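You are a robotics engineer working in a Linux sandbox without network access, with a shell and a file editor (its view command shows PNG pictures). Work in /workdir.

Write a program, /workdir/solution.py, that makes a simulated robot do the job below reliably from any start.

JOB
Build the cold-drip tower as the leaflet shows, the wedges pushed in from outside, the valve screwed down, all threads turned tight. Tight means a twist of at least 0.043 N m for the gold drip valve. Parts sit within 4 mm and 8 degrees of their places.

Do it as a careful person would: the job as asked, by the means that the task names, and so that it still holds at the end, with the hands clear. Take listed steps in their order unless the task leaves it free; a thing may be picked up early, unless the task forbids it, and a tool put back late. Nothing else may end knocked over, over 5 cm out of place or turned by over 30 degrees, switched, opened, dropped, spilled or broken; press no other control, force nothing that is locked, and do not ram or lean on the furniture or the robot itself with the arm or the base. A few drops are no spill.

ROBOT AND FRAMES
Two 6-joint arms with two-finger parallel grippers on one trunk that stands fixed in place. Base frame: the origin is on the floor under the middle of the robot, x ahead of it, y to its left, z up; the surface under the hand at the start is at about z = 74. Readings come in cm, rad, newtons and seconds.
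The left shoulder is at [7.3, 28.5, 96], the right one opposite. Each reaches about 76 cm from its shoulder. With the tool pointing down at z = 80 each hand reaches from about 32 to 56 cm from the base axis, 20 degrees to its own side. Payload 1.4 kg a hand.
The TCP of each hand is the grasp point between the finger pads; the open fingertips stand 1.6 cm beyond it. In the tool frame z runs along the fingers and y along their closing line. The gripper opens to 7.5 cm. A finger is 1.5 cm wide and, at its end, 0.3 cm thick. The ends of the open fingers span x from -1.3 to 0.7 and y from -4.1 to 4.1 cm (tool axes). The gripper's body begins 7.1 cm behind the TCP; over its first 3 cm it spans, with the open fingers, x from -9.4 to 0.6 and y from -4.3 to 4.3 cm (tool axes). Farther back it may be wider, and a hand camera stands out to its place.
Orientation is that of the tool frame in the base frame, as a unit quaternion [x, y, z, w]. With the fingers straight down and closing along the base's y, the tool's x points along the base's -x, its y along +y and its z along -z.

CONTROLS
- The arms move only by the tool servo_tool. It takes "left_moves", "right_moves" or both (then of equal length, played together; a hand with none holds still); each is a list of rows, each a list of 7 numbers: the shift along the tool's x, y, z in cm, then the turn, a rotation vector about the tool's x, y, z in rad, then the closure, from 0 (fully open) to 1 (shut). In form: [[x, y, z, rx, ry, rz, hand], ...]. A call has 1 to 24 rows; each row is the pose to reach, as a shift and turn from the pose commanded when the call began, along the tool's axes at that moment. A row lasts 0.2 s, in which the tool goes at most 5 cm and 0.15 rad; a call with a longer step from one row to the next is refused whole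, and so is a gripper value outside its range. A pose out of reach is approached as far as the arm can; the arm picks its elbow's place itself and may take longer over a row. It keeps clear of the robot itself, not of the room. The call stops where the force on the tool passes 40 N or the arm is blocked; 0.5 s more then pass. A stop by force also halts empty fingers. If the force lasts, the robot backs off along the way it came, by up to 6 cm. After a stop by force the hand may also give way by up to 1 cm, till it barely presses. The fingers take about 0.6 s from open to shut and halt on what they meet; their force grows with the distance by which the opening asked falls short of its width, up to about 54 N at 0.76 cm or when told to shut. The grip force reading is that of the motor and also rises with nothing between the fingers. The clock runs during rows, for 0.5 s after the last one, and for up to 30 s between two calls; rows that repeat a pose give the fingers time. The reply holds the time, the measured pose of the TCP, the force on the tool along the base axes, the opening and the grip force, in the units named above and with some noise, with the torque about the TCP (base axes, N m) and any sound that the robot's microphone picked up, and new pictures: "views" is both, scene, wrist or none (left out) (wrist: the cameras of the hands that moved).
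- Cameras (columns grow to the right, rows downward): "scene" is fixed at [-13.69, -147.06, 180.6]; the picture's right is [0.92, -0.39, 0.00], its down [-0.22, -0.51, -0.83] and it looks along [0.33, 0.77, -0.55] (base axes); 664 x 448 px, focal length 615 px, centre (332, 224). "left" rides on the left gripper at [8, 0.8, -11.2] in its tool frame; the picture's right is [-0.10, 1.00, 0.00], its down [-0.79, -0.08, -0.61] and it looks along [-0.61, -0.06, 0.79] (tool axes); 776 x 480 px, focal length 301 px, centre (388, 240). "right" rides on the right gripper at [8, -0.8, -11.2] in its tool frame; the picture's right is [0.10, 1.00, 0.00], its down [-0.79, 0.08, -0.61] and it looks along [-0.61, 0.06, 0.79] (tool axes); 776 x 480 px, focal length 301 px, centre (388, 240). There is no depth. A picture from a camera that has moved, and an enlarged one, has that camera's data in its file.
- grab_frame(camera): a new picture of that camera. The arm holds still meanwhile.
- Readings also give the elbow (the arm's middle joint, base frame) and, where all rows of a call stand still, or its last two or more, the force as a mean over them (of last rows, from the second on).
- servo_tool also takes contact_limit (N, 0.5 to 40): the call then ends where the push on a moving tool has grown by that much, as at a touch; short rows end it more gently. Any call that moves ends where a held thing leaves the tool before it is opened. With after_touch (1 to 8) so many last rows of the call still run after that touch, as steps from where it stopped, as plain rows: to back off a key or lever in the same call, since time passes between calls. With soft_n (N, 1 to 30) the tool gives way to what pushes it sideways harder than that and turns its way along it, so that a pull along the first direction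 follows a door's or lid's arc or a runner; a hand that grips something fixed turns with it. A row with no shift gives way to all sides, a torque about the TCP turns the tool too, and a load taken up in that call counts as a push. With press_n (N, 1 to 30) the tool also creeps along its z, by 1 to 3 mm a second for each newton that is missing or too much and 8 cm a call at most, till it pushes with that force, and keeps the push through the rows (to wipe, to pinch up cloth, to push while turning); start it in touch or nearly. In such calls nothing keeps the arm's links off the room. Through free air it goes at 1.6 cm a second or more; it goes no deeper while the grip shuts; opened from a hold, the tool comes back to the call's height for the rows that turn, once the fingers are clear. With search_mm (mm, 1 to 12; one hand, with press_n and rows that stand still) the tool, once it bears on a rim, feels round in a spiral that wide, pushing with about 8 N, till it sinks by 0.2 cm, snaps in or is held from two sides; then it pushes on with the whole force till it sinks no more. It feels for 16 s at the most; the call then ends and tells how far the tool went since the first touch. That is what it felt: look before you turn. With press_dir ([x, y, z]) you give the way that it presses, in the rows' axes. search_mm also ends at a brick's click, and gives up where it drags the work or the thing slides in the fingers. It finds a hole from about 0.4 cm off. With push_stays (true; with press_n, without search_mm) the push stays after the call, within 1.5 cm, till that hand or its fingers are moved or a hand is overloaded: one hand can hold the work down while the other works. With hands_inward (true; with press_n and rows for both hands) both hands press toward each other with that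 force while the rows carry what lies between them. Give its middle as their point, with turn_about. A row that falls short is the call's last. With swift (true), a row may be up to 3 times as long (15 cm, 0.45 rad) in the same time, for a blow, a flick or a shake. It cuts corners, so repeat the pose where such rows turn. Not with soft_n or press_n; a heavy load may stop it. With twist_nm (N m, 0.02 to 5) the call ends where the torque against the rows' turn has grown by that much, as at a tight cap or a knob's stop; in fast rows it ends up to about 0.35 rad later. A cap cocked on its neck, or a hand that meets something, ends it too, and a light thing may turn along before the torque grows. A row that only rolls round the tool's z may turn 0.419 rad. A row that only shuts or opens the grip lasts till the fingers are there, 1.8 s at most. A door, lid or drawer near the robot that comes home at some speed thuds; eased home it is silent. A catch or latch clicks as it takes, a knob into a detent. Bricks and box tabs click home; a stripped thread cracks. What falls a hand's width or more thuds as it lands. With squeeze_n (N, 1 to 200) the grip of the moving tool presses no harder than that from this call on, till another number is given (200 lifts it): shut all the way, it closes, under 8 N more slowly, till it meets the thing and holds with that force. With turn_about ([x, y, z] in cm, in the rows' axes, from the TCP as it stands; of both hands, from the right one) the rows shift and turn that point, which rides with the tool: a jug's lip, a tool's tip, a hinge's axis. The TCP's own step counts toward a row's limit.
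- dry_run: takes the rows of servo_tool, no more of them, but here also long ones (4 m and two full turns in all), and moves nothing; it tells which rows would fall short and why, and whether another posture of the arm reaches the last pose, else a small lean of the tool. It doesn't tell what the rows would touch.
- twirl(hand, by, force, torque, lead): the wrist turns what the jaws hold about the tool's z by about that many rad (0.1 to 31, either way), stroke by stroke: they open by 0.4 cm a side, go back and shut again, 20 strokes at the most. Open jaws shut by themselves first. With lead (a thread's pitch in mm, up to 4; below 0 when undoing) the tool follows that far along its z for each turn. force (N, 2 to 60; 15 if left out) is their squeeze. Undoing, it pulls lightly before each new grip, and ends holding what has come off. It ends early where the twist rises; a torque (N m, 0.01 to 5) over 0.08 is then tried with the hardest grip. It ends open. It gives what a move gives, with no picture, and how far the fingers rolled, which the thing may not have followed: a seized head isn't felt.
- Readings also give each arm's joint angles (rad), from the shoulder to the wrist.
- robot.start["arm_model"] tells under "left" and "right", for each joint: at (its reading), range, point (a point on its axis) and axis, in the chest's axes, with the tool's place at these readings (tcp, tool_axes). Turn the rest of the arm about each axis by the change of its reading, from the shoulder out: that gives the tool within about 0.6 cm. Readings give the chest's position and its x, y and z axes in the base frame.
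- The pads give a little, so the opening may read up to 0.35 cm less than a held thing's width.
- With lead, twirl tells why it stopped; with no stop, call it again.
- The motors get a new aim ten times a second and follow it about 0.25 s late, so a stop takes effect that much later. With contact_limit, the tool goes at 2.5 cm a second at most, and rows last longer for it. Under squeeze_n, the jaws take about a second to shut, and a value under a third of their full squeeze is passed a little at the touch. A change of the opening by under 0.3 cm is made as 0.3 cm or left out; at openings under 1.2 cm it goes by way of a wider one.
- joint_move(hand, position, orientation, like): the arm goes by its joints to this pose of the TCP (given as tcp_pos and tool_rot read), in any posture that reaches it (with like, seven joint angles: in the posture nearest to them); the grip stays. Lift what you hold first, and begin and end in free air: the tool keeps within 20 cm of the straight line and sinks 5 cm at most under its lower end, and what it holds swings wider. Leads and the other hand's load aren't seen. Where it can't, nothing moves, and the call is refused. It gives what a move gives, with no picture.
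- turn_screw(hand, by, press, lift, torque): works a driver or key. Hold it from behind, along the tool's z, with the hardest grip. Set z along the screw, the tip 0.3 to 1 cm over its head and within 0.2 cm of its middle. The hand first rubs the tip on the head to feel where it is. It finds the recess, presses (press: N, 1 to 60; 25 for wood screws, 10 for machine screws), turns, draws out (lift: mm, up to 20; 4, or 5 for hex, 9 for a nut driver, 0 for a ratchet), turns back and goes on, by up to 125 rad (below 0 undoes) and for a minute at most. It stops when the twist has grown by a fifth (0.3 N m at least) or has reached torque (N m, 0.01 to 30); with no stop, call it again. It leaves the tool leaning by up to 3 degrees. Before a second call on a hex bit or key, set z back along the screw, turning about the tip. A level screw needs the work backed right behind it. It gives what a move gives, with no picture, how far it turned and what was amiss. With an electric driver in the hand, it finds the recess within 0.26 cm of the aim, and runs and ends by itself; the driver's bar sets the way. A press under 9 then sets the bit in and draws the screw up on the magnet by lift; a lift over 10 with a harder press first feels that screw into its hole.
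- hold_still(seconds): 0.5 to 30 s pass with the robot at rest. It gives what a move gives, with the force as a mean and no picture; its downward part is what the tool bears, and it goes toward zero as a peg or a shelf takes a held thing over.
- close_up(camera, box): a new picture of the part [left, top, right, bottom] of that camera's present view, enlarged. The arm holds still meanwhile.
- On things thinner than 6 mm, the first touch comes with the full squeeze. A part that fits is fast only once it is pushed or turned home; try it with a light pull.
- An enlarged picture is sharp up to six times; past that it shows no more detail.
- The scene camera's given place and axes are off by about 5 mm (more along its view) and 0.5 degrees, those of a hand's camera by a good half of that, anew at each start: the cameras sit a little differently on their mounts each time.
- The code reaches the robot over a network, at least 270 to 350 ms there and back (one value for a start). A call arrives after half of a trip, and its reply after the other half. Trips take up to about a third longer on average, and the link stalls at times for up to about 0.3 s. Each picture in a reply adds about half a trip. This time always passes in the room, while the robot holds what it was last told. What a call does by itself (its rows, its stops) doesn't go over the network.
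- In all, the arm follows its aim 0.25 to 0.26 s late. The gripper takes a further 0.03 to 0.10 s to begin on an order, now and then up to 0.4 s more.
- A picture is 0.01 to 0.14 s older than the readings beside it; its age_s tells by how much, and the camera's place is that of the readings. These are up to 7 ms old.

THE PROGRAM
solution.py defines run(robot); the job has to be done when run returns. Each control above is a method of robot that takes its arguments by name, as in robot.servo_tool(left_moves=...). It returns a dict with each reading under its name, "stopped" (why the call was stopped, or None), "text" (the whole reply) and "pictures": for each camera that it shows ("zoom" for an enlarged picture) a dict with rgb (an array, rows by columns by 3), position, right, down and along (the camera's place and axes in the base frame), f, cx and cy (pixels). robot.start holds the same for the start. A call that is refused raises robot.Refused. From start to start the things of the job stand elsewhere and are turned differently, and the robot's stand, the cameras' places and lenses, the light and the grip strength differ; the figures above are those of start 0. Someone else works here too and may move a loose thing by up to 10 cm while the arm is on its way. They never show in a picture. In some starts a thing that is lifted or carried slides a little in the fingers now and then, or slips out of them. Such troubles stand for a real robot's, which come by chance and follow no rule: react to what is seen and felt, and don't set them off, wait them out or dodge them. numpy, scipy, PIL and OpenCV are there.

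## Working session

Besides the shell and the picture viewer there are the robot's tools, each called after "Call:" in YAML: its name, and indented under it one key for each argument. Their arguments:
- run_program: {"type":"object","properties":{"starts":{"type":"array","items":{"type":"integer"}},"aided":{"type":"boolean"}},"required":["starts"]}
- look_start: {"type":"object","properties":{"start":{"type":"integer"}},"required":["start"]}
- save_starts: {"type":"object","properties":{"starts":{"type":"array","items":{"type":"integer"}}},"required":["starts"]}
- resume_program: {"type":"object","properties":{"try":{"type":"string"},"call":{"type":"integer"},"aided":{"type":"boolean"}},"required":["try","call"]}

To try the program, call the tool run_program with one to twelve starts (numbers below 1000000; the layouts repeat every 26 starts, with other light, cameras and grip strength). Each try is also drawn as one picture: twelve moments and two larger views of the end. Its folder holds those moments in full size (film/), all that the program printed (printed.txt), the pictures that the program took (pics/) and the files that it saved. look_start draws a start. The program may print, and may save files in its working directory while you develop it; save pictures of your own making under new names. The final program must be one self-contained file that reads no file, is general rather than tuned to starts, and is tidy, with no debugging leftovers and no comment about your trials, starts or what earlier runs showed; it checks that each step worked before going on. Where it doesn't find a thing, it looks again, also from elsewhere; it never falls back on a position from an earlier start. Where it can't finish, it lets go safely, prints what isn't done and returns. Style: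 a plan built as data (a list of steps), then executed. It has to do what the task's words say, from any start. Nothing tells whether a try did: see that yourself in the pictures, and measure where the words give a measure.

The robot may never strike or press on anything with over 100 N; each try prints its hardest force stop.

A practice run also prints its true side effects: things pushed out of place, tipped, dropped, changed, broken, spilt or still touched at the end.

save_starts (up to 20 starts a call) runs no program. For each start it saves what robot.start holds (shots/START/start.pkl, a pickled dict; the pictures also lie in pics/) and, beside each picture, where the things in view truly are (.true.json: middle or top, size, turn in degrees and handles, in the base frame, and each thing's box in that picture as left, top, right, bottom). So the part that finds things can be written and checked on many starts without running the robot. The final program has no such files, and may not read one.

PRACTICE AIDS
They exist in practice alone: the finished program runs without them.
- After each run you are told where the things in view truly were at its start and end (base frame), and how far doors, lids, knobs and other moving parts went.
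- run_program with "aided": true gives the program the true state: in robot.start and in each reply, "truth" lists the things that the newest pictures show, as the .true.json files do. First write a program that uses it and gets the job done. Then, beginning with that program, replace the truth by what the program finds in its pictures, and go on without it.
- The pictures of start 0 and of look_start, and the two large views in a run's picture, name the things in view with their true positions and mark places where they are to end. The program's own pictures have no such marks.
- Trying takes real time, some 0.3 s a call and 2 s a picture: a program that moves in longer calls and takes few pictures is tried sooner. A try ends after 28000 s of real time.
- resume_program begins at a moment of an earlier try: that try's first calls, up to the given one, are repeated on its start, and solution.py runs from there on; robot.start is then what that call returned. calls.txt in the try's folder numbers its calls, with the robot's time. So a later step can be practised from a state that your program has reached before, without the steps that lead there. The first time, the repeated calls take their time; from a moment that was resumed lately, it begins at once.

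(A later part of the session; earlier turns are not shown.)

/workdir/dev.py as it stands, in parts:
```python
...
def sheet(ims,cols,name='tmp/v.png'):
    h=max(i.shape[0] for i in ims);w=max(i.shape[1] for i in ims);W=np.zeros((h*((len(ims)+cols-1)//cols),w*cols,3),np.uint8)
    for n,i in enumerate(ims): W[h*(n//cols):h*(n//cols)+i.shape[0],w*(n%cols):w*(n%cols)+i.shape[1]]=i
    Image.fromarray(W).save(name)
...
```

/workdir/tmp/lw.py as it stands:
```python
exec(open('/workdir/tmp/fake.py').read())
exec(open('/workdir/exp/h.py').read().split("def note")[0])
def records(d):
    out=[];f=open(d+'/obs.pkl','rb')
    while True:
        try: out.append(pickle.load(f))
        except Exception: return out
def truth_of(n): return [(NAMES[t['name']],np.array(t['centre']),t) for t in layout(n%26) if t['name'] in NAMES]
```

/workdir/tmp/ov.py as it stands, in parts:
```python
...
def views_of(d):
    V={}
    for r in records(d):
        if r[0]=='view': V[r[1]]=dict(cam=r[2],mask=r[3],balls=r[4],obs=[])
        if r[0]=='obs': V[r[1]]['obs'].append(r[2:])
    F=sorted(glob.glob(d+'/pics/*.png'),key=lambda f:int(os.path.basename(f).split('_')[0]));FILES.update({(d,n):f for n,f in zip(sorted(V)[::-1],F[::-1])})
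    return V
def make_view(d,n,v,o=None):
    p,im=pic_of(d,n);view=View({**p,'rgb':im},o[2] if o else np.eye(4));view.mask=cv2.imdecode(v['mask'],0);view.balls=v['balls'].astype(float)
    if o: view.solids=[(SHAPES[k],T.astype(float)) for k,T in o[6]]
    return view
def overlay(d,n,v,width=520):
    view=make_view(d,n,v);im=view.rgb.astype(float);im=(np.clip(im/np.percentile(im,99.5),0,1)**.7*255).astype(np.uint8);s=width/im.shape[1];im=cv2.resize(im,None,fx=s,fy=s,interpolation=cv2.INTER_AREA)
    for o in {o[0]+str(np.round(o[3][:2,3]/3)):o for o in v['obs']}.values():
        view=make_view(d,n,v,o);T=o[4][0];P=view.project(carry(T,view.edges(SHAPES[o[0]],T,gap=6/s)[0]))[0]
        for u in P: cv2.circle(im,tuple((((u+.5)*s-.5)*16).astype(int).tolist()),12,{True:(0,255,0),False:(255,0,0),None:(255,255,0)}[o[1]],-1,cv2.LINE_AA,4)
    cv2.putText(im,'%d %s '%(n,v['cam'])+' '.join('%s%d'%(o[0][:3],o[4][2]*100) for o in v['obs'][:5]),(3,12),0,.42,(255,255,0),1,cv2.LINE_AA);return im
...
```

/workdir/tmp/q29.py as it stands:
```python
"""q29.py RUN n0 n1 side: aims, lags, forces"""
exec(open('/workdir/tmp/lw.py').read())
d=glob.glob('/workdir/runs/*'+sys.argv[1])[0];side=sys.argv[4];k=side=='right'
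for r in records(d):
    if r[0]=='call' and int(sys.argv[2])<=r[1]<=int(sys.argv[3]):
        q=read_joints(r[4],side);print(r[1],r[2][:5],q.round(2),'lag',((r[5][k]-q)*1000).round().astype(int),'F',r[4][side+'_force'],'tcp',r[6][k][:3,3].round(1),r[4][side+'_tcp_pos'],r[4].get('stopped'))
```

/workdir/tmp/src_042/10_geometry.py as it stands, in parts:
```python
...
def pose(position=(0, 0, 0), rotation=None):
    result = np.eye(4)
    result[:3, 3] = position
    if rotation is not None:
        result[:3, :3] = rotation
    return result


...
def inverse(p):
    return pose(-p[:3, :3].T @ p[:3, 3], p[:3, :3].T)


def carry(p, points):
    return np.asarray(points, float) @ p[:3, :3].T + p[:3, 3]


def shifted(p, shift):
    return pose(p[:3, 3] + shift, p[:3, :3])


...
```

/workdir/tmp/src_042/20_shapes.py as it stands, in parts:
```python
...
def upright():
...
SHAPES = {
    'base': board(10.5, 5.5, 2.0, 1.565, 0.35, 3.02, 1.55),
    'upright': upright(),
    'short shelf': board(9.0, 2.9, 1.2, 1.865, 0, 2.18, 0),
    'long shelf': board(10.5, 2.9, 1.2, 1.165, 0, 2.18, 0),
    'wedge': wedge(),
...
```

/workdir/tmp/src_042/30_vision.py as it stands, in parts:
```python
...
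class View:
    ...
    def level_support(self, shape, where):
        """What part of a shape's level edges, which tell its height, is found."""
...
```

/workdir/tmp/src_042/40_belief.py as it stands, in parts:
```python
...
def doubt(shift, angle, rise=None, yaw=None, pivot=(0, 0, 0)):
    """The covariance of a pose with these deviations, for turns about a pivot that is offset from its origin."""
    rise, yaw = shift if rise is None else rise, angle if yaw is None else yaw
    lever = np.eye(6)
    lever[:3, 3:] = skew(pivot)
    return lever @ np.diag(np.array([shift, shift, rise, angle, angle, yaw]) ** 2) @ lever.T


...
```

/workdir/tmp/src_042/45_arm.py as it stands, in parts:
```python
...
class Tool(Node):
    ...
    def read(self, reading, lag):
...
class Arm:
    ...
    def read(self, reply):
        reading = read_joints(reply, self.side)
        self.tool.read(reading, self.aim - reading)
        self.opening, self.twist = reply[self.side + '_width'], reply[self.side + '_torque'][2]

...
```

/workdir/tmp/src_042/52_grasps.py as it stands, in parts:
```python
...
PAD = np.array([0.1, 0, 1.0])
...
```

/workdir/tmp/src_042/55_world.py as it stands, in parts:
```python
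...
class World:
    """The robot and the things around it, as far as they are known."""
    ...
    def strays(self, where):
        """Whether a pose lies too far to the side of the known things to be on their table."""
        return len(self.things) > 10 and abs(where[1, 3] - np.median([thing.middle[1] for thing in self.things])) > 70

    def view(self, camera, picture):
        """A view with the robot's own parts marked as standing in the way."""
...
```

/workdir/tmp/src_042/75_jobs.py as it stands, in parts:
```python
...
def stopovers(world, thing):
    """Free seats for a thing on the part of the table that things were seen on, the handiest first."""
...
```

```bash
cd /workdir && sed -n '/STEP first upright/,/STEP second upright/p' runs/043_start51/log.txt | cut -c1-190 | awk 'NR<75'
```

```text
 333  528.8 STEP first upright
 333  528.8 PICK upright left cost 0.73 tilt 55 [67.59 17.37 86.29]
 341  540.9   steer l tool z19.82 [ 2.3 -2.   1. ] [ 0  0 -6] x0.5 F [-10.6, 2.2, 0.1] w 2.66  l:upr87 l:bas76 l:val- l:upr92 l:upr97
 343  544.5   steer l tool z18.20 [ 1.3 -0.4  1.1] [ 1  0 -6] x0.5 F [-11.0, 2.4, -1.1] w 2.66  l:upr100
 345  547.8   steer l tool z16.93 [-1.7 -0.1  1.1] [-5 -2 -5] x1.0 F [-13.1, 1.7, -0.7] w 2.66  l:upr99
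 347  550.9   steer l tool z17.01 [-0.3  0.1  0.4] [-8 -7  1] x0.3 F [-10.6, 0.5, -2.4] w 2.66  l:upr97
 351  558.7   held [ 21.17  -0.97  16.84   0.03 -14.    -3.36] w 1.16
 351  558.7 PLACE first upright
 360  579.0 TROUBLE the wedge has been moved
 367  587.4   searched left [ 28.  -4. 102.] missing ['wedge'] unsure []
 387  587.4   searched scene [ 20. -35. 191.] missing ['wedge'] unsure []
 414  621.4   searched scene [ 20. -35. 191.] missing ['upright', 'wedge'] unsure [('wedge', [25.0, 10.0])]
 429  641.8   searched right [ 23. -46. 106.] missing ['upright', 'wedge'] unsure [('wedge', [25.0, 10.0])]
 436  655.6   searched right [ 23. -30. 100.] missing ['upright', 'wedge'] unsure [('wedge', [25.0, 10.0])]
 439  664.7   searched right [ 28. -21. 103.] missing ['upright'] unsure []
 442  670.7   searched right [ 18. -40. 108.] missing ['upright'] unsure []
 445  678.7   searched left [ 34.  51. 107.] missing ['upright'] unsure []
 447  682.8   searched right [ 33. -52. 107.] missing ['upright'] unsure []
 451  695.2   searched left [ 31.  39. 108.] missing ['upright'] unsure []
 455  704.1   searched right [ 31. -39. 108.] missing ['upright'] unsure []
 457  710.0   searched right [ 33. -19. 105.] missing ['upright'] unsure []
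 457  710.0 PLACE first upright
 471  735.7   cams [[28.0, -4.0, 101.0], [47.0, -20.0, 95.0]]
 474  741.5   steer l upright z3.67 [ 2.1 -1.5  0.5] [-3 -2 -1] x0.7 F [1.3, -2.2, 2.0] w 1.16 r63 r:bas82 r:upr33! r:upr45! l:bas- l:upr61 r:bas79 r:upr48! r:upr48!
 477  746.3   steer l upright z2.52 [ 0.3 -1.2 -1. ] [-1 -2 -2] x2.1 F [-0.4, -0.3, 3.4] w 1.16  l:bas- l:upr53 r:bas77 r:upr39! r:upr38!
 480  751.1   steer l upright z2.61 [-2.2  2.3 -1.9] [ 3 -1 -4] x2.7 F [-5.0, 7.0, -3.2] w 1.16  l:bas- l:upr54 r:bas79 r:upr40! r:upr46!
 483  755.8 TROUBLE the upright is not to be seen in the fingers
 487  768.1 PLACE first upright
 498  783.0   cams [[28.0, -4.0, 102.0], [47.0, -20.0, 95.0]]
 501  788.9   steer l upright z3.79 [ 0.2  0.3 -0.7] [  1  -7 -10] x0.3 F [3.2, -6.1, 2.3] w 1.16 r57 r:bas83 r:upr34! r:upr47! l:bas- l:upr58 r:bas79 r:upr47! r:upr47!
 504  793.7   steer l upright z2.54 [ 0.3  1.4 -1.2] [ 3 -2  1] x1.4 F [5.3, -6.0, 1.3] w 1.16  l:bas- l:upr60 r:bas75 r:upr36! r:upr35!
 507  798.4   steer l upright z2.28 [ 0.1 -0.3  1.4] [0 0 3] x0.7 F [1.6, -2.9, 0.4] w 1.16  l:bas- l:upr60 r:bas75 r:upr36! r:upr38!
 510  803.2 TROUBLE the upright is not to be seen in the fingers
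 515  817.9 PLACE first upright
 527  834.5   cams [[28.0, -4.0, 101.0], [47.0, -20.0, 96.0]]
 530  840.1   steer l upright z3.59 [ 0.1 -0.9  1.3] [-2  0  0] x0.3 F [5.5, -5.3, 1.6] w 1.16 r61 r:bas82 r:upr46! r:upr46! l:bas- l:upr66 r:bas79 r:upr47! r:upr47!
 533  844.9   steer l upright z2.67 [-0.4 -0.2 -2.5] [-1  0  2] x1.4 F [4.8, -5.8, 2.3] w 1.16  l:bas- l:upr62 r:bas75 r:upr36! r:upr35!
 536  849.6   steer l upright z2.46 [ 0.7 -0.1 -0.4] [-3 -5 -2] x1.2 F [-3.6, 7.4, -2.7] w 1.16  l:bas- l:upr65 r:bas75 r:upr31! r:upr37!
 539  854.3 TROUBLE the upright is not to be seen in the fingers
 543  867.1 PLACE first upright
 555  883.7   cams [[28.0, -4.0, 102.0], [47.0, -20.0, 95.0]]
 558  889.3   steer l upright z3.84 [ 1.1 -1.3 -1.1] [-1 -1 -2] x0.4 F [1.8, -0.3, 1.6] w 1.16 r68 r:bas83 r:upr46! r:upr46! l:bas- l:upr66 r:bas80 r:upr47! r:upr48!
 561  894.2   steer l upright z2.40 [0.3 1.1 0.3] [ 2 -3 -2] x1.7 F [0.7, -1.0, 2.0] w 1.16  l:bas- l:upr66 r:bas75 r:upr32! r:upr46!
 564  899.1   steer l upright z1.99 [ 1.9 -3.5  4.4] [-5 -5 -2] x2.9 F [4.7, -6.7, 0.4] w 1.16  l:bas- l:upr64 r:bas75 r:upr41! r:upr47!
 567  903.9 TROUBLE the upright is not to be seen in the fingers
 571  916.5 PLACE first upright
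 571  916.5 TROUBLE the upright cannot go into its place as it is held
 571  916.5 PLACE the table
 577  924.4 TROUBLE the upright has been moved
 579  930.9   searched left [ 34.  37. 100.] missing ['upright'] unsure []
 582  930.9   searched scene [ 21. -35. 191.] missing ['upright'] unsure []
 589  950.4   searched scene [ 21. -35. 191.] missing ['upright'] unsure []
 591  955.6   searched right [ 23. -46. 106.] missing ['upright'] unsure []
 593  959.5   searched right [ 23. -30. 100.] missing ['upright'] unsure []
 597  965.1   searched right [ 29. -21. 103.] missing ['upright'] unsure []
 600  971.7   searched right [ 18. -40. 108.] missing ['upright'] unsure []
 603  978.7   searched left [ 34.  51. 107.] missing ['upright'] unsure []
 605  983.0   searched right [ 33. -51. 107.] missing ['upright'] unsure []
 608  992.0   searched left [ 31.  39. 108.] missing ['upright'] unsure []
 613 1000.8   searched right [ 31. -39. 108.] missing ['upright'] unsure [('upright', [72.0, 25.0])]
 616 1007.3   searched right [ 33. -18. 105.] missing ['upright'] unsure [('upright', [72.0, 25.0])]
 616 1007.3 PLACE first upright
 616 1007.3 TROUBLE the upright cannot go into its place as it is held
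 616 1007.3 PLACE the table
 623 1020.6   cams [[27.0, 18.0, 100.0]]
 625 1026.6   steer l upright z1.88 [-1.5  1.5  1.2] [ 1  5 -8] x0.5 F [0.2, 0.6, 1.9] w 1.16 bas72 r:rac80 r:upr24! r:bas- l:upr57 l:upr25! l:rac70 l:upr50 l:upr58
 627 1029.5   steer l upright z0.93 [-1.8  1.  -2.3] [3 4 3] x1.2 F [4.2, -4.9, 1.9] w 1.16  l:upr54
 629 1032.3   steer l upright z0.75 [-1.2  0.8 -0.5] [-1  1  6] x0.2 F [-2.3, 0.0, 1.0] w 1.16  l:upr54
 631 1035.2   DROP upright True gate 0.3 out 0.02 [ 0.1 -0.7]  l:upr53
 633 1037.5   check [ -0.6  -0.5   0.1  -3.8 -25.   -9.8]  l:upr55
 633 1037.5 PICK upright left cost 1.41 tilt 85 [72.11 25.   86.3 ]
 640 1049.8   steer l tool z13.87 [4.3 0.3 3. ] [-5 -8  7] x0.9 F [-4.6, 0.8, 2.4] w 2.66  l:upr1! l:upr8! l:upr99 l:upr97
 642 1053.5   steer l tool z13.81 [ 1.  -0.6  1.3] [-2 -3  3] x0.5 F [-7.4, 0.4, 3.5] w 2.66  l:upr95
 644 1056.7   steer l tool z13.71 [-0.1  0.5  0.3] [-4 -3  0] x0.3 F [-10.3, 1.5, 4.5] w 2.66  l:upr100
```

```bash
cd /workdir && cat tmp/ov.py | head -30; python3 tmp/q21.py 043_start51 347 352 upright; python3 tmp/q21.py 043_start51 470 478 upright; python3 tmp/q29.py 043_start51 346 352 left; sed -n 290,522p src/65_handling.py
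```

```text
"""ov.py RUN n1 n2 ... : overlays of the fits made on the pictures of these calls (green seen, red not, yellow out of sight)"""
exec(open('/workdir/tmp/lw.py').read())
FILES={}
def pic_of(d,n):
    F=FILES[d,n];return json.load(open(F[:-3]+'json')),np.array(Image.open(F).convert('RGB'))
def views_of(d):
    V={}
    for r in records(d):
        if r[0]=='view': V[r[1]]=dict(cam=r[2],mask=r[3],balls=r[4],obs=[])
        if r[0]=='obs': V[r[1]]['obs'].append(r[2:])
    F=sorted(glob.glob(d+'/pics/*.png'),key=lambda f:int(os.path.basename(f).split('_')[0]));FILES.update({(d,n):f for n,f in zip(sorted(V)[::-1],F[::-1])})
    return V
def make_view(d,n,v,o=None):
    p,im=pic_of(d,n);view=View({**p,'rgb':im},o[2] if o else np.eye(4));view.mask=cv2.imdecode(v['mask'],0);view.balls=v['balls'].astype(float)
    if o: view.solids=[(SHAPES[k],T.astype(float)) for k,T in o[6]]
    return view
def overlay(d,n,v,width=520):
    view=make_view(d,n,v);im=view.rgb.astype(float);im=(np.clip(im/np.percentile(im,99.5),0,1)**.7*255).astype(np.uint8);s=width/im.shape[1];im=cv2.resize(im,None,fx=s,fy=s,interpolation=cv2.INTER_AREA)
    for o in {o[0]+str(np.round(o[3][:2,3]/3)):o for o in v['obs']}.values():
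        view=make_view(d,n,v,o);T=o[4][0];P=view.project(carry(T,view.edges(SHAPES[o[0]],T,gap=6/s)[0]))[0]
        for u in P: cv2.circle(im,tuple((((u+.5)*s-.5)*16).astype(int).tolist()),12,{True:(0,255,0),False:(255,0,0),None:(255,255,0)}[o[1]],-1,cv2.LINE_AA,4)
    cv2.putText(im,'%d %s '%(n,v['cam'])+' '.join('%s%d'%(o[0][:3],o[4][2]*100) for o in v['obs'][:5]),(3,12),0,.42,(255,255,0),1,cv2.LINE_AA);return im
if __name__=='__main__':
    d=glob.glob('/workdir/runs/*'+sys.argv[1])[0];V=views_of(d);N=[min(V,key=lambda k:abs(k-int(n))) for n in sys.argv[2:]]
    sheet([overlay(d,n,V[n],776 if len(N)<3 else 600 if len(N)<5 else 480) for n in N],2 if len(N)<5 else 3)
347 left upright True [55.5 24.8 90.9] [67.6 17.4 74.4] sup 0.98 len 30.4 share 0.94
351 left upright True [55.8 24.8 95. ] [67.8 17.3 75.7] sup 0.89 len 19.8 share 0.35
470 left upright True [ 27.7  -3.8 101.3] [ 26.7 -17.7  78.7] sup 0.63 len 17.4 share 0.23
471 right upright False [ 47.1 -19.9  95.5] [ 26.7 -17.7  78.7] sup 0.34 len 21.4 share 0.28
471 right upright False [ 47.1 -19.9  95.5] [ 26.7 -17.7  78.7] sup 0.45 len 22.7 share 0.30
473 left upright True [ 27.6  -3.7 100.2] [ 26.6 -17.6  77.7] sup 0.61 len 17.4 share 0.22
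474 right upright False [ 47.1 -19.9  95.5] [ 26.6 -17.7  77.7] sup 0.49 len 22.1 share 0.29
474 right upright False [ 47.1 -19.9  95.5] [ 26.6 -17.7  77.7] sup 0.49 len 22.0 share 0.29
476 left upright True [27.7 -3.7 99. ] [ 26.9 -17.8  76.5] sup 0.54 len 17.9 share 0.23
477 right upright False [ 47.1 -19.9  95.5] [ 26.9 -17.8  76.5] sup 0.39 len 22.1 share 0.29
477 right upright False [ 47.1 -19.9  95.5] [ 26.9 -17.8  76.5] sup 0.39 len 22.1 share 0.29
346 servo [-0.13  0.8  -0.33 -1.41 -0.33 -0.2 ] lag [ -4  18 -26  24 -13 -11] F [-10.6, 0.5, -2.4] tcp [67.  17.7 91.1] [66.8, 17.24, 91.56] None
348 servo [-0.13  0.8  -0.33 -1.41 -0.33 -0.2 ] lag [ -4  16 -15  10  -8  -8] F [-8.5, 0.3, 0.2] tcp [66.9 17.7 91.1] [66.77, 17.25, 91.54] None
349 servo [-0.13  0.78 -0.42 -1.31 -0.33 -0.2 ] lag [ -4 -40 -17   9  -8  -8] F [1.9, -0.1, -3.4] tcp [67.1 17.7 94.4] [66.98, 17.22, 95.0] None
350 servo [-0.13  0.77 -0.46 -1.27 -0.34 -0.2 ] lag [ -4 -41 -24   5  -6  -8] F [-1.6, -0.5, -4.7] tcp [67.1 17.6 95.3] [66.98, 17.21, 95.88] None
352 servo [-0.13  0.77 -0.46 -1.27 -0.34 -0.2 ] lag [ -4 -41 -24   5  -6  -8] F [-1.1, -0.7, -4.7] tcp [67.1 17.6 95.3] [66.98, 17.21, 95.88] None
        own, place = promises[0], sum(promises[1:]) + np.linalg.inv(doubt(0.3, 0.006))
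        left = np.diag(np.linalg.inv(known + own @ np.linalg.solve(own + place, place)))
        options.append((left @ (1, 1, 0.5, 9, 9, 9 * (not part.shape.round)) / np.sqrt(merits[i]), i))
    for _, i in sorted(options)[:3]:
        try:
            travel(arm, joints[i])
            return True
        except Blocked:
            continue
    return False


class Seating:
    """Steers a part, which an arm holds, into a seat."""

    def __init__(self, arm, thing, seat):
        self.arm, self.seat, self.world, self.thing = arm, seat, arm.world, thing
        self.supports = [self.world.placed[name] for name in seat.on]
        self.cameras, self.offset, self.mouth = [arm.camera], np.zeros(3), seat.gates[0][0]
        self.near_enough, self.misses = 0.45 if self.mouth > 2 and not seat.short else 0.3, 0

    def goal(self, out, lift=0.0):
        return shifted(seat_pose(self.seat, self.world.poses(), out), self.offset + lift * Z)

    def way(self):
        return self.goal(0)[:3, :3] @ self.seat.way

    def out(self):
        """How far the part still is from home."""
        return (self.thing.pose[:3, 3] - self.goal(0)[:3, 3]) @ self.way()

    def aside(self):
        """How far the part is from the line along which it is to go home."""
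        return np.linalg.norm(cross(self.thing.pose[:3, 3] - self.goal(0)[:3, 3], self.way()))

    def hang(self):
        """How far the higher of a shelf's slots is above its middle."""
        return SLOT_AT * abs(self.thing.pose[2, 0]) * (self.seat.on == UPRIGHTS)

    def caught(self):
        """Whether a wedge or the valve is so far in that drawing it back could drag the tower along."""
        return self.seat.short > 0 and self.out() < 1.75 * self.seat.short + 0.3 and self.aside() < 0.6

    def dropped_in(self):
        """Whether the part has left the fingers where it can only fall into its seat."""
        return self.arm.has_lost_hold() and self.way()[2] > 0.9 and self.out() < self.mouth + 0.8 and self.aside() < 0.6

    def tool_at(self, out, lift=0.0):
        return self.goal(out, lift) @ inverse(self.thing.local)

    def foci(self, out):
        """Where the part, some way out, meets each of its supports."""
        if self.seat.on == UPRIGHTS:
            return np.array([carry(support.pose @ self.seat.local, out * Z) for support in self.supports])
        return self.goal(out)[None, :3, 3]

    def follow_part(self, view, steadied):
        """Observes the part; one that is not where it should be may have swung or slid in the fingers."""
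        upright = self.thing.kind == 'upright'
        seen = self.world.follow(view, self.thing, (1, 3) if steadied else (1, 3, 7), lenience=-0.08 if steadied and upright else 0.0)
        if seen is False and self.arm.held:
            (find_slide if upright else find_swing)(self.arm, view)
        return seen

    def look(self):
        """Measures the part and its supports in close views from each camera; tells whether the part was seen."""
        if self.arm.held:
            may_have_slid(self.arm)
        for support in self.supports:
            support.jostle()
        mouths = self.foci(min(self.out(), self.mouth))
        offset = self.thing.pose[:3, 3] + 1.5 * self.way() - mouths.mean(0)
        reach = np.vstack([np.eye(3), -np.eye(3)]) * (4.5 if self.supports else self.thing.shape.radius + 3)
        supports_seen, part_seen = [], []
        for camera, mouth in itertools.product(self.cameras, mouths):
            view = self.world.picture(camera, np.vstack([mouth + reach, mouth + offset + reach]))
            supports_seen += [self.world.follow(view, support, (1,) if support.shape.clear else (1, 3)) for support in self.supports]
            part_seen.append(self.follow_part(view, steadied=self.arm.held and camera is not self.arm.camera and part_seen[0]))
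        if False in supports_seen and True not in supports_seen:
            find_tower(self.world)
        lost, unconfirmed = (False in seen and True not in seen for seen in (part_seen, part_seen[-len(mouths):]))
        self.misses = self.misses + 1 + lost if lost or unconfirmed else 0
        if self.arm.held and self.misses > 4:
            raise Trouble(f'the {self.thing.kind} is not to be seen in the fingers')
        return True in part_seen

    def call_observer(self, observer, entry, postures):
        """Has a free hand's camera look on while the other arm passes some postures."""
        if watch_from_aside(observer, self.foci(self.mouth), self.thing, entry, self.supports, postures):
            take_bearings(observer, [self.thing])
            self.cameras += [observer.camera] * (observer.camera not in self.cameras)

    def approach(self):
        """Carries the part to near the seat's mouth, where both hands' cameras see it."""
        arm, world, seat, thing = self.arm, self.world, self.seat, self.thing
        hold = arm.hold._replace(tool=inverse(thing.local))
        costs = giving_costs(arm, seat, world.poses(), obstacles(world, thing), [hold])[0]
        if costs.min() > 2 * TOO_COSTLY:
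            raise Awkward(f'the {thing.kind} cannot go into its place as it is held')
        thing.local = thing.local @ inverse(turns_of(thing.kind)[costs.argmin()])
        hover = self.tool_at(self.mouth + 0.5, HOVER)
        start = clear_of(arm, Space(arm, obstacles(world, thing), load=load_of(arm)), hover, [Z, self.way(), -hover[:3, 2], *level_ways(hover)])
        postures = arm.solve(np.array([start, backed(self.tool_at(seat.short), STANDOFF), self.tool_at(seat.short), self.tool_at(self.mouth)]))
        postures = postures[np.isfinite(postures).all(1)]
        make_room(arm, postures)
        travel(arm, arm.solve(start))
        see_held(arm)
        roll_call(world, take_bearings(arm, [thing]), thing)
        self.look()
        if seat.on:
            self.call_observer(world.other(arm), self.goal(self.mouth + 0.3), postures)
            self.look()

    def weights(self, across, along):
        shape = self.thing.shape
        reach = max(shape.high[0], 2.5)
        lean = np.clip(across / max(reach, shape.high[2] / 2), 0.015, 0.05)
        return tolerances(across, along, lean, 0.2 if shape.round else max(across / reach, 0.01), self.way())

    def go(self, out, across, along, tries, free, lift=0.0):
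        return steer(self.arm, self.thing, lambda: self.goal(out, lift), self.look, self.weights(across, along), tries, free)

    def drop_through(self, gate, across, end, free):
        """Passes an upright gate by the shoulder alone, from a start on the slanted line along which that moves the part."""
        arm = self.arm
        slant = jacobian(arm.tool.outer @ arm.tool.frames, self.thing.pose[:3, 3])[:, 1]
        weights = self.weights(across, 0.2)
        weights[:, 2] += weights @ (np.eye(6)[2] - slant / slant[2])
        steer(arm, self.thing, lambda: nudged(self.goal(gate), 0.4 * slant / slant[2]), self.look, weights, 8, free)
        for beyond in (0.0, 0.0, 0.4):
            if not beyond or self.out() + self.hang() < gate - 0.07:
                arm.jog(np.eye(6)[1] * (end - beyond - self.out() - self.hang()) / slant[2], free=False)
                self.look()
            if self.out() + self.hang() < end + 0.25:
                return True
        return False

    def slide_through(self, gate, across, end, free):
        """Passes a level gate along the shelf that leads to it."""
        if self.out() < gate + 0.1:
            self.go(gate + 0.4, 0.3, 0.25, 2, free)
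        self.go(gate + 0.4, 0.2, 0.25, 3, free, lift=0.45)
        self.go(gate + 0.3, across, 0.2, 6, free=False)
        return self.advance(end, across)

    def advance(self, out, across):
        """Goes on along the way, past guides that may touch; tells whether the part came along."""
        first = self.out() - (0.9 if self.out() - out > 2.2 and self.seat.on == UPRIGHTS else 0)
        for stage in np.linspace(first, out, 2 + int(abs(first - out) / 3)):
            for _ in range(3):
                if self.out() > stage + 0.2 and self.hang() < 0.25:
                    self.go(stage, across, 0.1, 1, free=False)
            if self.out() + self.hang() > stage + 0.7:
                return False
        return self.out() < out + self.near_enough - 0.02 and self.aside() < 0.8

    def enter(self):
        """Lines the part up at each gate and moves it through; where it sticks, it draws back and tries a little aside."""
        gates, way, held_as = self.seat.gates, self.way(), self.thing.local
        through = self.drop_through if way[2] > 0.9 else self.slide_through
        self.go(self.mouth + 0.5, 0.3, 0.4, 3, free=True, lift=HOVER)
        for (gate, across), end in zip(gates, [later + 0.4 for later, _ in gates[1:]] + [self.seat.short + 0.02]):
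            for attempt in range(8):
                spread = min(across + 0.06, 0.16) * np.sqrt(max(attempt - 1, 0))
                self.offset = spread * turn(way * attempt * 2.4) @ unit(cross(way, np.ones(3)))
                passed = through(gate, across, max(gate - 0.4, end), gate == self.mouth and not attempt) and self.advance(end, 0.15)
                if passed or self.caught() or not self.supports and self.out() < 0.8:
                    break
                if attempt == 7 or self.thing.kind in SHELVES and np.linalg.norm(difference(self.thing.local, held_as)[3:]) > 0.12:
                    raise Trouble(f'the {self.thing.kind} does not go into its place')

    def withdraw(self):
        """Draws the part straight back out of its seat; tells whether it has come free."""
        def inside():
            return self.out() < self.mouth and self.aside() < 2

        with contextlib.suppress(Trouble):
            if inside():
                self.arm.glide(shifted(self.arm.pose, (self.mouth + 0.8 - self.out() + self.hang()) * self.way()), 3.0, free=False)
        return not inside()

    def look_from_aside(self):
        """Takes one hand's camera, and if need be the other's, to where it sees the part; tells whether one did."""
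        for arm in (self.arm, self.world.other(self.arm)):
            self.call_observer(arm, self.thing.pose, self.world.other(arm).joints[None])
            if self.look():
                return True
        return False

    def check(self, short):
        """Makes sure that the part, once let go, sits in its seat or no more than some way short of it."""
        world, thing, seen = self.world, self.thing, self.look() and not self.misses
        if not seen and self.out() > short + 1:
            thing.put(thing.parent, self.goal(0), doubt(0.2, 0.03))
        if not (seen or self.supports and self.look_from_aside()):
            if thing not in world.placed.values():
                world.forget(thing)
            raise Trouble(f'the {thing.kind} is not to be seen in its place')
        error = difference(self.goal(np.clip(self.out(), 0, short)), thing.pose)
        astray = abs(error[:3] @ self.way()) > self.near_enough + 0.02 or self.aside() > (0.7 if self.mouth > 2 else 0.35)
        if self.supports and astray or np.linalg.norm(error[3:5]) > (15 if short else 6) * DEG:
            raise Trouble(f'the {thing.kind} does not sit in its place')
        if len(self.supports) == 1 and not short:
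            thing.slot = self.seat.local if thing.kind == 'upright' else None
            firmness = np.linalg.inv(doubt(0.08, 0.01, rise=0.02, yaw=1.0 if thing.shape.round else 0.02))
            slope = thing.slope(thing.pose[:3, 3]) - self.supports[0].slope(thing.pose[:3, 3])
            world.belief.update(slope, firmness, firmness @ error)


def let_go(arm, onto=None):
    thing = arm.held
    arm.release(opening_for(arm.hold, letting_go=True))
    thing.attach(onto)
    thing.loosen(doubt(0.12, 0.02))


def place(arm, seat):
    """Puts what an arm holds into a seat and draws the hand back."""
    world, thing, seating = arm.world, arm.held, Seating(arm, arm.held, seat)
    seating.approach()
    try:
        seating.enter()
    except Trouble:
        if seating.dropped_in():
            thing.put(arm.tool, seating.goal(seat.short), doubt(0.3, 0.03))
        elif not seating.caught() and seating.withdraw():
            raise
    seating.offset = np.zeros(3)
    let_go(arm, world.placed['base'] if seat.on else None)
    back_away(arm)
    seating.check(1.75 * seat.short)
    if seat.on:
        world.placed[seat.name] = thing
```

```bash
cd /workdir && python3 tmp/ov.py 043_start51 351 470 471 477
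```

```text
(no output)
```

View /workdir/tmp/v.png

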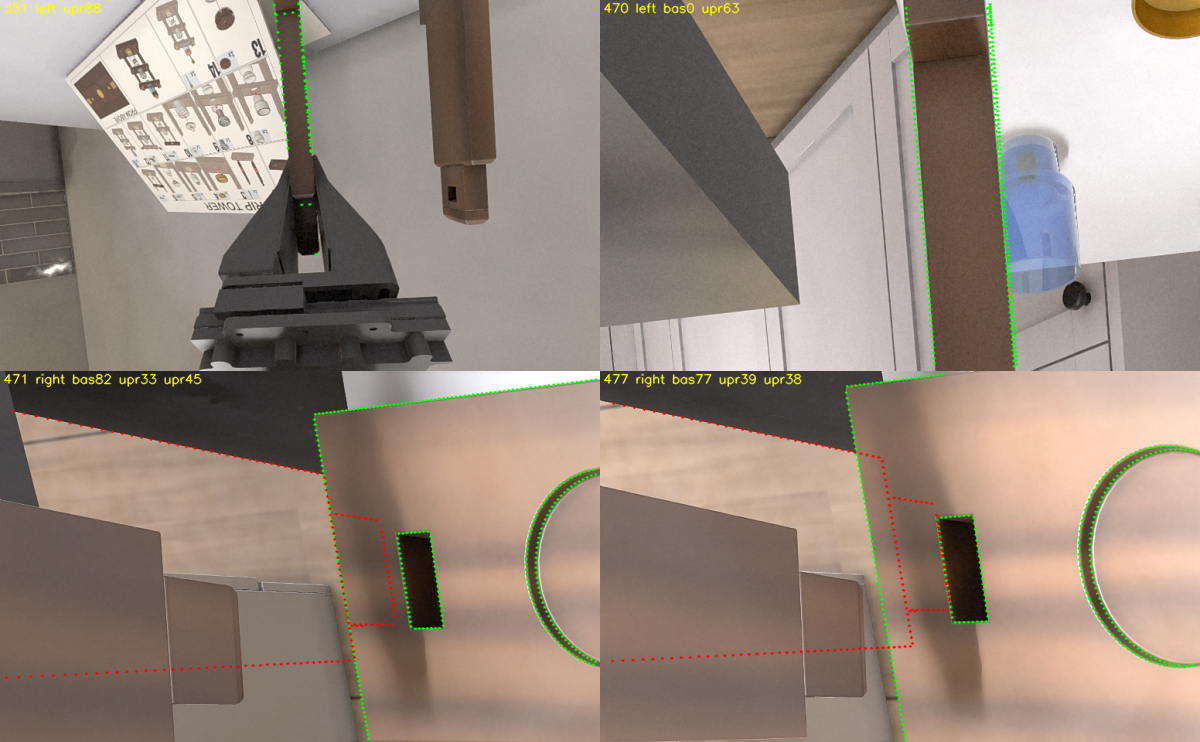

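```bash
cd /workdir
ls tmp/q*.py | tr '\n' ' '; grep -l find_slide tmp/q*.py; cat tmp/q28.py | head -40; ls runs | cut -d_ -f1 | uniq | tail -8 | tr '\n' ' '; ls runs/04[0-3]*/pics -d | wc -l
```

```text
tmp/q1.py tmp/q10.py tmp/q11.py tmp/q12.py tmp/q13.py tmp/q14.py tmp/q15.py tmp/q16.py tmp/q17.py tmp/q18.py tmp/q19.py tmp/q2.py tmp/q20.py tmp/q21.py tmp/q22.py tmp/q23.py tmp/q24.py tmp/q25.py tmp/q26.py tmp/q27.py tmp/q28.py tmp/q29.py tmp/q3.py tmp/q30.py tmp/q31.py tmp/q32.py tmp/q4.py tmp/q40.py tmp/q41.py tmp/q42.py tmp/q43.py tmp/q44.py tmp/q45.py tmp/q46.py tmp/q47.py tmp/q48.py tmp/q49.py tmp/q5.py tmp/q50.py tmp/q51.py tmp/q52.py tmp/q53.py tmp/q54.py tmp/q55.py tmp/q56.py tmp/q57.py tmp/q6.py tmp/q60.py tmp/q61.py tmp/q7.py tmp/q8.py tmp/q9.py import pickle,numpy as np,collections
R=pickle.load(open('/workdir/tmp/q27.pkl','rb'))
for wl,bonus in ((0,0),(0,0.03),(0,.06),(0.4,0),(0.4,0.05)):
    fa=[];miss=collections.Counter();tot=collections.Counter()
    for run,n,kind,up,F in R:
        F=np.array(F);b=F[(F[:,0]+wl*F[:,1]+bonus*(F[:,2]<0.6)).argmax()]
        if up==0:
            if b[2]>0.6: fa.append((run,n,kind,round(b[2],1),int(F[0,0]*100),int(b[0]*100)))
        else:
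            tot[kind]+=1;miss[kind]+=b[3]>0.6
    print(wl,bonus,'alarms',fa,'miss',{k:'%d/%d'%(miss[k],tot[k]) for k in tot if miss[k]})
035 036 037 038 039 040 041 043 34
```

```bash
cd /workdir && cat src/30_vision.py | sed -n 1,222p
```

```text
# ---------------------------------------------------------------- fitting a model to a picture

Fit = namedtuple('Fit', 'pose information support length share')
Fit.__doc__ = """A fitted pose and how well the picture fixes it; the part of the edges in sight that was found,
their length, and what share they are of the thing's edges."""


class View:
    """A picture, the pose of its camera, and the solids that may stand in the line of sight."""

    def __init__(self, picture, camera):
        self.rgb, self.camera = picture['rgb'], camera
        self.focal, self.centre = picture['f'], np.array([picture['cx'], picture['cy']]) - 0.5
        self.size = np.array(self.rgb.shape[1::-1])
        self.mask = np.zeros(self.rgb.shape[:2], np.uint8)
        self.solids, self.balls = [], np.zeros((0, 4))
        self.levels = {}

    def level(self, scale):
        """The picture with evened-out noise, reduced by a power of two."""
        if scale not in self.levels:
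            if scale == 1:
                self.levels[1] = cv2.GaussianBlur(16 * np.sqrt(self.rgb + np.float32(8)), (0, 0), 0.7)
            else:
                self.levels[scale] = cv2.pyrDown(self.level(scale // 2))
        return self.levels[scale]

    @cached_property
    def grain(self):
        """The size of the steps in colour that the noise makes."""
        pixels = (np.mgrid[0.05:0.95:20j, 0.05:0.95:20j].reshape(2, -1).T) * self.size + np.random.default_rng(0).uniform(size=(400, 2))
        return np.median(self.steps(pixels, np.tile((0.8, 0.6), (400, 1)), 0, 1))

    def project(self, points):
        """Pixels and depths of points."""
        local = (points - self.camera[:3, 3]) @ self.camera[:3, :3]
        depth = np.maximum(local[..., 2], 1e-3)
        return self.centre + self.focal * local[..., :2] / depth[..., None], depth

    def on_level(self, pixels, height):
        """Where the rays of these pixels meet a level plane."""
        flat = (np.asarray(pixels, float) - self.centre) / self.focal
        rays = np.concatenate([flat, np.ones_like(flat[..., :1])], -1) @ self.camera[:3, :3].T
        return self.camera[:3, 3] + rays * (height - self.camera[2, 3]) / np.minimum(rays[..., 2:], -1e-3)

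    def shows(self, pixels, margin=4):
        inside = ((pixels >= margin) & (pixels < self.size - margin)).all(-1)
        index = np.clip(pixels, 0, self.size - 1).astype(int)
        return inside & (self.mask[index[..., 1], index[..., 0]] == 0)

    def edges(self, shape, where, gap=4.0, most=320):
        """Visible edge points of a shape, in its frame and about gap pixels apart, their tangents, and the edges' length."""
        eye = carry(inverse(where), self.camera[:3, 3])
        points, tangents = map(np.vstack, zip((shape.points, shape.tangents), shape.outline(eye)))
        shown = np.flatnonzero(self.shows(self.project(carry(where, points))[0]))
        apart = shape.SPACING * self.focal / np.linalg.norm(eye - shape.middle)
        stride = max(1, int(gap / apart), len(shown) // (2 * most))
        points, tangents = points[shown[::stride]], tangents[shown[::stride]]
        keep = ~shape.hides(points, eye) & (np.abs((unit(points - eye) * tangents).sum(1)) < 0.96)
        outer = carry(where, points)
        rays = unit(outer - self.camera[:3, 3])
        for other, there in self.solids:
            offset = carry(there, other.middle) - self.camera[:3, 3]
            near = keep & (offset @ offset - (rays @ offset) ** 2 < other.radius ** 2)
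            if near.any():
                back = inverse(there)
                keep[near] = ~other.hides(carry(back, outer[near]), carry(back, self.camera[:3, 3]))
        offsets = self.balls[:, :3] - self.camera[:3, 3]
        along = rays @ offsets.T
        within = self.balls[:, 3] ** 2 - (offsets ** 2).sum(1) + along ** 2
        length = np.linalg.norm(outer - self.camera[:3, 3], axis=1)[:, None]
        keep &= ~((within > 0) & (along > 0) & (along - np.sqrt(np.abs(within)) < length)).any(1)
        return points[keep], tangents[keep], keep.sum() * stride * shape.SPACING

    def whole_length(self, shape, where):
        """The length of the edges that would show with nothing in the way."""
        eye = carry(inverse(where), self.camera[:3, 3])
        points = np.vstack([shape.points, shape.outline(eye)[0]])[::7]
        return (~shape.hides(points, eye)).sum() * 7 * shape.SPACING

    def cover(self, points, mask):
        """Marks the hull of points in a mask."""
        pixels, depth = self.project(points)
        if depth.min() > 0.5:
            cv2.fillConvexPoly(mask, cv2.convexHull(np.clip(pixels, -2e4, 2e4).astype(np.int32)), 1)

    def normals(self, shape, where, points, tangents):
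        """Pixels of edge points, the edges' normals in the picture, and how far the points move along these
        for a nudge and for a likely error of the shape's size along each axis."""
        outer = carry(where, points)
        pixels, depth = self.project(outer)
        along = unit(self.project(outer + 0.01 * tangents @ where[:3, :3].T)[0] - pixels)
        normal = along[:, ::-1] * (-1, 1)
        flat = (pixels - self.centre) / self.focal
        pull = np.column_stack([normal, -(normal * flat).sum(1)]) @ self.camera[:3, :3].T * (self.focal / depth)[:, None]
        swelling = pull @ where[:3, :3] * np.sign(points - shape.middle)
        if shape.round:
            swelling[:, :2] = (pull @ where[:3, :3] * unit(points * (1, 1, 0))).sum(1, keepdims=True) * (1, 0)
        return pixels, normal, np.hstack([pull, cross(outer - where[:3, 3], pull), swelling * (0.02 + 0.2 * depth / self.focal)[:, None]])

    def steps(self, pixels, normal, reach, scale):
        """How sharply the colour changes across each edge, pixel by pixel within reach of it."""
        across = np.arange(-reach - 2, reach + 3)[None, :, None] * normal[:, None] + pixels[:, None] / scale
        along = (normal[:, ::-1] * (-1.5, 1.5))[:, None]
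        places = np.vstack([across - along, across, across + along]).astype(np.float32)
        colours = cv2.remap(self.level(scale), places, None, cv2.INTER_LINEAR, borderMode=cv2.BORDER_REPLICATE)
        colours = colours.reshape(3, len(pixels), -1, 3).mean(0)
        return np.sqrt(((colours[:, 2:] - colours[:, :-2]) ** 2).mean(2)) / 2

    def level_support(self, shape, where):
        """What part of a shape's level edges, which tell its height, is found."""
        points, tangents, _ = self.edges(shape, where, gap=2.0, most=2000)
        level = np.abs(tangents @ where[2, :3]) < 0.5
        if level.sum() < 6:
            return 0.0
        pixels, normal, _ = self.normals(shape, where, points[level], tangents[level])
        return (self.steps(pixels, normal, 1, 1).max(1) > max(1.0, 3 * self.grain)).mean()


def nearest_edges(steps, spread):
    """For each row of steps, the offset and the strength of the likeliest edge."""
    middle, before, after = steps[:, 1:-1], steps[:, :-2], steps[:, 2:]
    offsets = np.arange(middle.shape[1]) - middle.shape[1] // 2
    peaks = (middle >= before) & (middle > after)
    merit = peaks * np.maximum(middle - 0.5, 0) / (middle + 4) * np.exp(-0.5 * (offsets / spread) ** 2)
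    rows, best = np.arange(len(steps)), merit.argmax(1)
    a, b, c = before[rows, best], middle[rows, best], after[rows, best]
    return offsets[best] + np.clip(0.5 * (a - c) / np.minimum(a - 2 * b + c, -1e-6), -0.5, 0.5), b * (merit[rows, best] > 0)


def rivals(spots, normal, points, tangents, reach, blur):
    """Which edge points were matched to the same spot in the picture as a point of another edge, far behind or before it."""
    i, j = cKDTree(spots).query_pairs(np.hypot(reach, blur), output_type='ndarray').T
    same = (np.abs(((spots[i] - spots[j]) * normal[i]).sum(1)) < blur) & (np.abs((normal[i] * normal[j]).sum(1)) > 0.97)
    same &= np.linalg.norm(cross(points[i] - points[j], tangents[i]), axis=1) > 0.7
    return np.isin(np.arange(len(spots)), [i[same], j[same]])


def size_aside(information):
    """The information about a pose that is left if the shape's size is in doubt."""
    return information[:6, :6] - information[:6, 6:] @ np.linalg.solve(information[6:, 6:] + np.eye(3), information[6:, :6])


def fit_pose(view, shape, start, prior, slack=0.3, centre=None):
    """Fits a shape to a view from a start that is within slack of the truth.

    prior is the information about the pose, which holds around centre (the start if left out)."""
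    where, centre, prior = start, start if centre is None else centre, block_diag(prior, np.eye(3))
    pixels_per_cm = view.focal / np.linalg.norm(carry(start, shape.middle) - view.camera[:3, 3])
    spread = max(slack * pixels_per_cm, 2.0)
    for spread in np.geomspace(spread, 1.3, 3 + int(2 * np.log2(spread / 1.3))):
        scale = 2 ** int(np.clip(np.log2(spread / 2.5), 0, 3))
        points, tangents, length = view.edges(shape, where, gap=max(4.0, 2.0 * scale))
        if len(points) < 10:
            return Fit(start, np.zeros((6, 6)), 0.0, 0.0, 0.0)
        pixels, normal, slope = view.normals(shape, where, points, tangents)
        offset, strength = nearest_edges(view.steps(pixels, normal, int(2 * spread / scale) + 1, scale), spread / scale)
        offset, step = offset * scale, np.zeros(9)
        trust = np.minimum(strength / 3, 1) * min(1.0, 25 / len(points)) / ((0.35 * spread) ** 2 + (0.025 * pixels_per_cm) ** 2)
        spots, apart = pixels + normal * offset[:, None], length / len(points)
        trust *= ~rivals(spots, normal, points, tangents, apart * pixels_per_cm, 1.2 * scale)
        away = np.pad(difference(centre, where), (0, 3))
        for width in (1.5, 0.8, 0.5, 0.5):
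            weight = trust / (1 + ((offset - slope @ step) / (width * spread)) ** 2) ** 2
            information = slope.T @ (slope * weight[:, None])
            step = np.linalg.solve(information + prior, slope.T @ (weight * offset) + prior @ away)
        where = nudged(where, step[:6])
    found = (np.abs(offset - slope @ step) < max(1.0, 0.035 * pixels_per_cm)) & (strength > max(1.0, 3 * view.grain))
    spots = np.where(found[:, None], spots, pixels)
    weight = 1 / (cdist(spots, spots) <= 0.55 * apart * pixels_per_cm).sum(1)
    share = (len(points) >= 20) * length / view.whole_length(shape, where)
    return Fit(where, size_aside(information), weight @ found / weight.sum(), weight.sum() * apart, share)


def edge_maps(view, scale):
    """For eight directions of an edge's normal, how strong such an edge is at or near each pixel."""
    key = 'edges', scale
    if key not in view.levels:
        image = view.level(scale)
        gx, gy = cv2.Sobel(image, cv2.CV_32F, 1, 0) / 8, cv2.Sobel(image, cv2.CV_32F, 0, 1) / 8
        xx, xy, yy = (cv2.GaussianBlur(cv2.transform(p, np.full((1, 3), 1 / 3)), (0, 0), 0.7) for p in (gx * gx, gx * gy, gy * gy))
        maps = []
        for a in np.arange(8) * np.pi / 8:
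            contrast = np.sqrt(np.maximum((xx - yy) * np.float32(np.cos(2 * a)) + xy * np.float32(2 * np.sin(2 * a)) - 0.7 * (xx + yy), 0) / 0.3)
            maps.append(cv2.GaussianBlur(contrast / (contrast + 2), (0, 0), 0.8))
        view.levels[key] = (np.array(maps) * 255).astype(np.uint8)
    return view.levels[key]


def match(view, shape, where, shifts, scale):
    """How well the shape's edges meet the picture's, for each shift of its pose."""
    points, tangents, _ = view.edges(shape, where, gap=3.0 * scale, most=90)
    if len(points) < 10:
        return np.zeros(len(shifts))
    normal = view.normals(shape, where, points, tangents)[1]
    bins = np.round(np.arctan2(normal[:, 1], normal[:, 0]) * 8 / np.pi).astype(int) % 8
    maps = edge_maps(view, scale)
    index = view.project(carry(where, points)[None] + shifts[:, None])[0] / scale + 0.5
    columns, rows = (np.clip(index[..., i], 0, maps.shape[2 - i] - 1).astype(int) for i in (0, 1))
    inside = (index > 0).all(2) & (index < maps.shape[:0:-1]).all(2)
    return np.where(inside, maps[bins, rows, columns], 50).mean(1) / 255


def search(view, shape, start, prior, reach, yaws=(0.0,), tries=2):
    """Looks for a shape within reach of a start pose, across the line of sight, and fits it."""
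    ray = carry(start, shape.middle) - view.camera[:3, 3]
    pixel = np.linalg.norm(ray) / view.focal
    scale = 2 ** int(np.clip(np.log2(reach / pixel / 7), 0, np.clip(np.log2(shape.radius / pixel / 12), 0, 3)))
    sideways = unit(cross(ray, Z) + 1e-3 * X)
    onward = cross(Z, sideways) / max(abs(unit(ray)[2]), 0.4) if abs(unit(ray)[2]) > 0.3 else unit(cross(sideways, ray))
    grid = np.arange(-int(reach / pixel / scale), int(reach / pixel / scale) + 1, max(1, int(reach / pixel / scale / 14))) * pixel * scale
    shifts = (grid[:, None, None] * sideways + grid[None, :, None] * onward).reshape(-1, 3)
    starts = [about(carry(start, shape.middle), Z * yaw) @ start for yaw in yaws]
    scores = np.array([match(view, shape, s, shifts, scale) for s in starts])
    fits = []
    for _ in range(tries):
        i, j = np.unravel_index(scores.argmax(), scores.shape)
        fits.append(fit_pose(view, shape, shifted(starts[i], shifts[j]), prior, 2.0 * pixel * scale, start))
        scores[max(i - 1, 0):i + 2, np.linalg.norm(shifts - shifts[j], axis=1) < 3 * pixel * scale] = 0
    return max(fits, key=lambda f: f.support)
```

```bash
cd /workdir && grep -H -A8 "PICK upright" runs/0{39,40,41,43}_*/log.txt | grep held | awk '{gsub(/\[/,"[ ");print}' | awk '{s=sqrt($6*$6+$8*$8); if (s>6) print $1,$2,$6,$7,$8}'; cat tmp/q43.py | head -30; cat tmp/q27.py
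```

```text
runs/040_start63/log.txt- 311 6.31 0.27 10.43
runs/041_start22/log.txt- 318 24.32 -1.58 15.26
runs/041_start23/log.txt- 565 21.94 0.08 23.74
runs/043_start51/log.txt- 351 21.17 -0.97 16.84
runs/043_start63/log.txt- 240 22.7 -0.65 27.72
exec(open('/workdir/tmp/lw.py').read())
for run,step,kind in (('040_start63','look-over','lid'),('036_start11','look-over','lid'),('040_start35','look-over','wedge'),('040_start61','look-over','wedge'),('040_start35','draw-in','wedge'),('040_start35','long-shelf','wedge'),('040_start61','press-the-first','wedge')):
    w=load_world(sorted(glob.glob(f'runs/{run}/w_*{step}*'))[0])
    t=min((t for t in w.all(kind) if t not in w.placed.values()),key=lambda t:t.middle[0]);t0=time.time()
    r=plan_drag(w,t,10.5)
    if r:
        arm,tool,way=r;j=arm.solve(np.array([tool,backed(tool,5),pose(way/2)@tool,pose(way)@tool]))
        print(run,step,t.middle[:2],arm.side,tool[:3,2],way,'room',Space(arm,obstacles(w,t),0.).clearance(j,2.5,wary=True),'m',arm.margin(j).min().round(2),'%.0fs'%(time.time()-t0))
    else: print(run,step,'none')
"""in-hand slide search on the first picture after each pick"""
exec(open('/workdir/tmp/ov.py').read().split("if __name__")[0])
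import re,collections,time
class W: things=[]
def fit(view,sh,where,cov):
    view.source=type('S',(),{'pose':view.camera});return World.fit(W,view,sh,where,cov)[0]
def level_support(view,sh,where):
    points,tangents,_=view.edges(sh,where,gap=2.0,most=2000)
    keep=np.abs(tangents@where[2,:3])<0.5
    if keep.sum()<6: return 0
    pixels,normal,_=view.normals(sh,where,points[keep],tangents[keep])
    return (view.steps(pixels,normal,1,1).max(1)>max(1.0,3*view.grain)).mean()
def one(run):
    out=[]
    d='/workdir/runs/038_start'+run;V=views_of(d);C={r[1]:r for r in records(d) if r[0]=='call'}
    for l in open(d+'/log.txt'):
        m=re.search(r'PICK (.*) (left|right) cost',l)
        if m: kind,side=m[1],m[2]
        if '   held [' not in l: continue
        n=int(l[:4]);o=V[n]['obs'][0];view=make_view(d,n,V[n],o);sh=SHAPES[kind];tool=C[max(k for k in C if k<n)][6][side=='right'];pad=carry(tool,PAD)
        top=min(carry(o[3],sh.corners)[:,2].max()-pad[2]+1.0,3.6)
        for up in (0,1.2,3.0):
            if up>top: continue
            where=shifted(o[3],up*Z)
            F=[fit(view,sh,shifted(where,-sl*Z),doubt(0.15,0.02,rise=0.3,pivot=pad-where[:3,3])) for sl in np.arange(0,top,0.5)]
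            out.append((run,n,kind,up,[(f.support,level_support(view,sh,f.pose),np.linalg.norm(carry(f.pose@inverse(where),pad)-pad),np.linalg.norm(carry(f.pose@inverse(o[3]),pad)-pad),f.length) for f in F]))
    return out
from multiprocessing import Pool
R=sum(Pool(2).map(one,sys.argv[1:]),[]);pickle.dump(R,open('/workdir/tmp/q27.pkl','wb'))
```

```bash
cd /workdir && cat > tmp/q62.py <<'E'
exec(open('/workdir/tmp/ov.py').read().split("if __name__")[0])
class W: things=[]
def fit(view,sh,where,cov):
    view.source=type('S',(),{'pose':view.camera});return World.fit(W,view,sh,where,cov)[0]
ims=[]
for run,n in (('041_start22',318),('041_start23',565),('043_start51',351),('043_start63',240),('040_start63',311)):
    d='/workdir/runs/'+run;V=views_of(d);C={r[1]:r for r in records(d) if r[0]=='call'}
    m=max(k for k in V if k<n);o=V[n]['obs'][0];view=make_view(d,n,V[n],o);sh=SHAPES['upright'];side=V[n]['cam']=='right'
    t0=C[min(k for k in C if k>m)][6][side];t1=C[max(k for k in C if k<n)][6][side];where=t1@inverse(t0)@V[m]['obs'][-1][4][0];pad=carry(t1,PAD)
    F=[fit(view,sh,shifted(where,-sl*Z),doubt(0.15,0.02,rise=0.3,pivot=pad-where[:3,3])) for sl in np.arange(0,3.6,0.5)]
    print(run,[(round(np.linalg.norm(carry(f.pose@inverse(where),pad)-pad),1),int(f.support*100),int(100*view.level_support(sh,f.pose))) for f in F])
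    ims.append(overlay(d,n,V[n],600))
sheet(ims[:4],2)
E
python3 tmp/q62.py | sed 's/np.float64//g'
```

```text
041_start22 [((0.1), 59, 51), ((0.4), 71, 60), ((1.0), 66, 65), ((1.5), 83, 73), ((2.0), 83, 71), ((2.6), 88, 85), ((2.9), 90, 93), ((3.3), 92, 88)]
041_start23 [((0.1), 84, 83), ((0.4), 84, 69), ((1.1), 86, 63), ((1.6), 88, 68), ((1.9), 88, 72), ((2.5), 95, 76), ((3.2), 95, 100), ((3.5), 96, 100)]
043_start51 [((0.1), 85, 70), ((0.5), 87, 60), ((1.0), 87, 63), ((1.5), 87, 64), ((2.1), 82, 53), ((2.7), 90, 92), ((2.9), 92, 96), ((3.3), 87, 86)]
043_start63 [((0.2), 98, 95), ((0.2), 97, 97), ((1.0), 91, 57), ((1.4), 85, 65), ((1.9), 84, 66), ((2.4), 79, 62), ((3.2), 76, 52), ((3.6), 81, 66)]
040_start63 [((0.1), 95, 94), ((0.3), 94, 94), ((1.0), 98, 100), ((1.2), 98, 100), ((2.0), 88, 61), ((2.3), 87, 80), ((2.9), 82, 66), ((3.4), 83, 71)]
```

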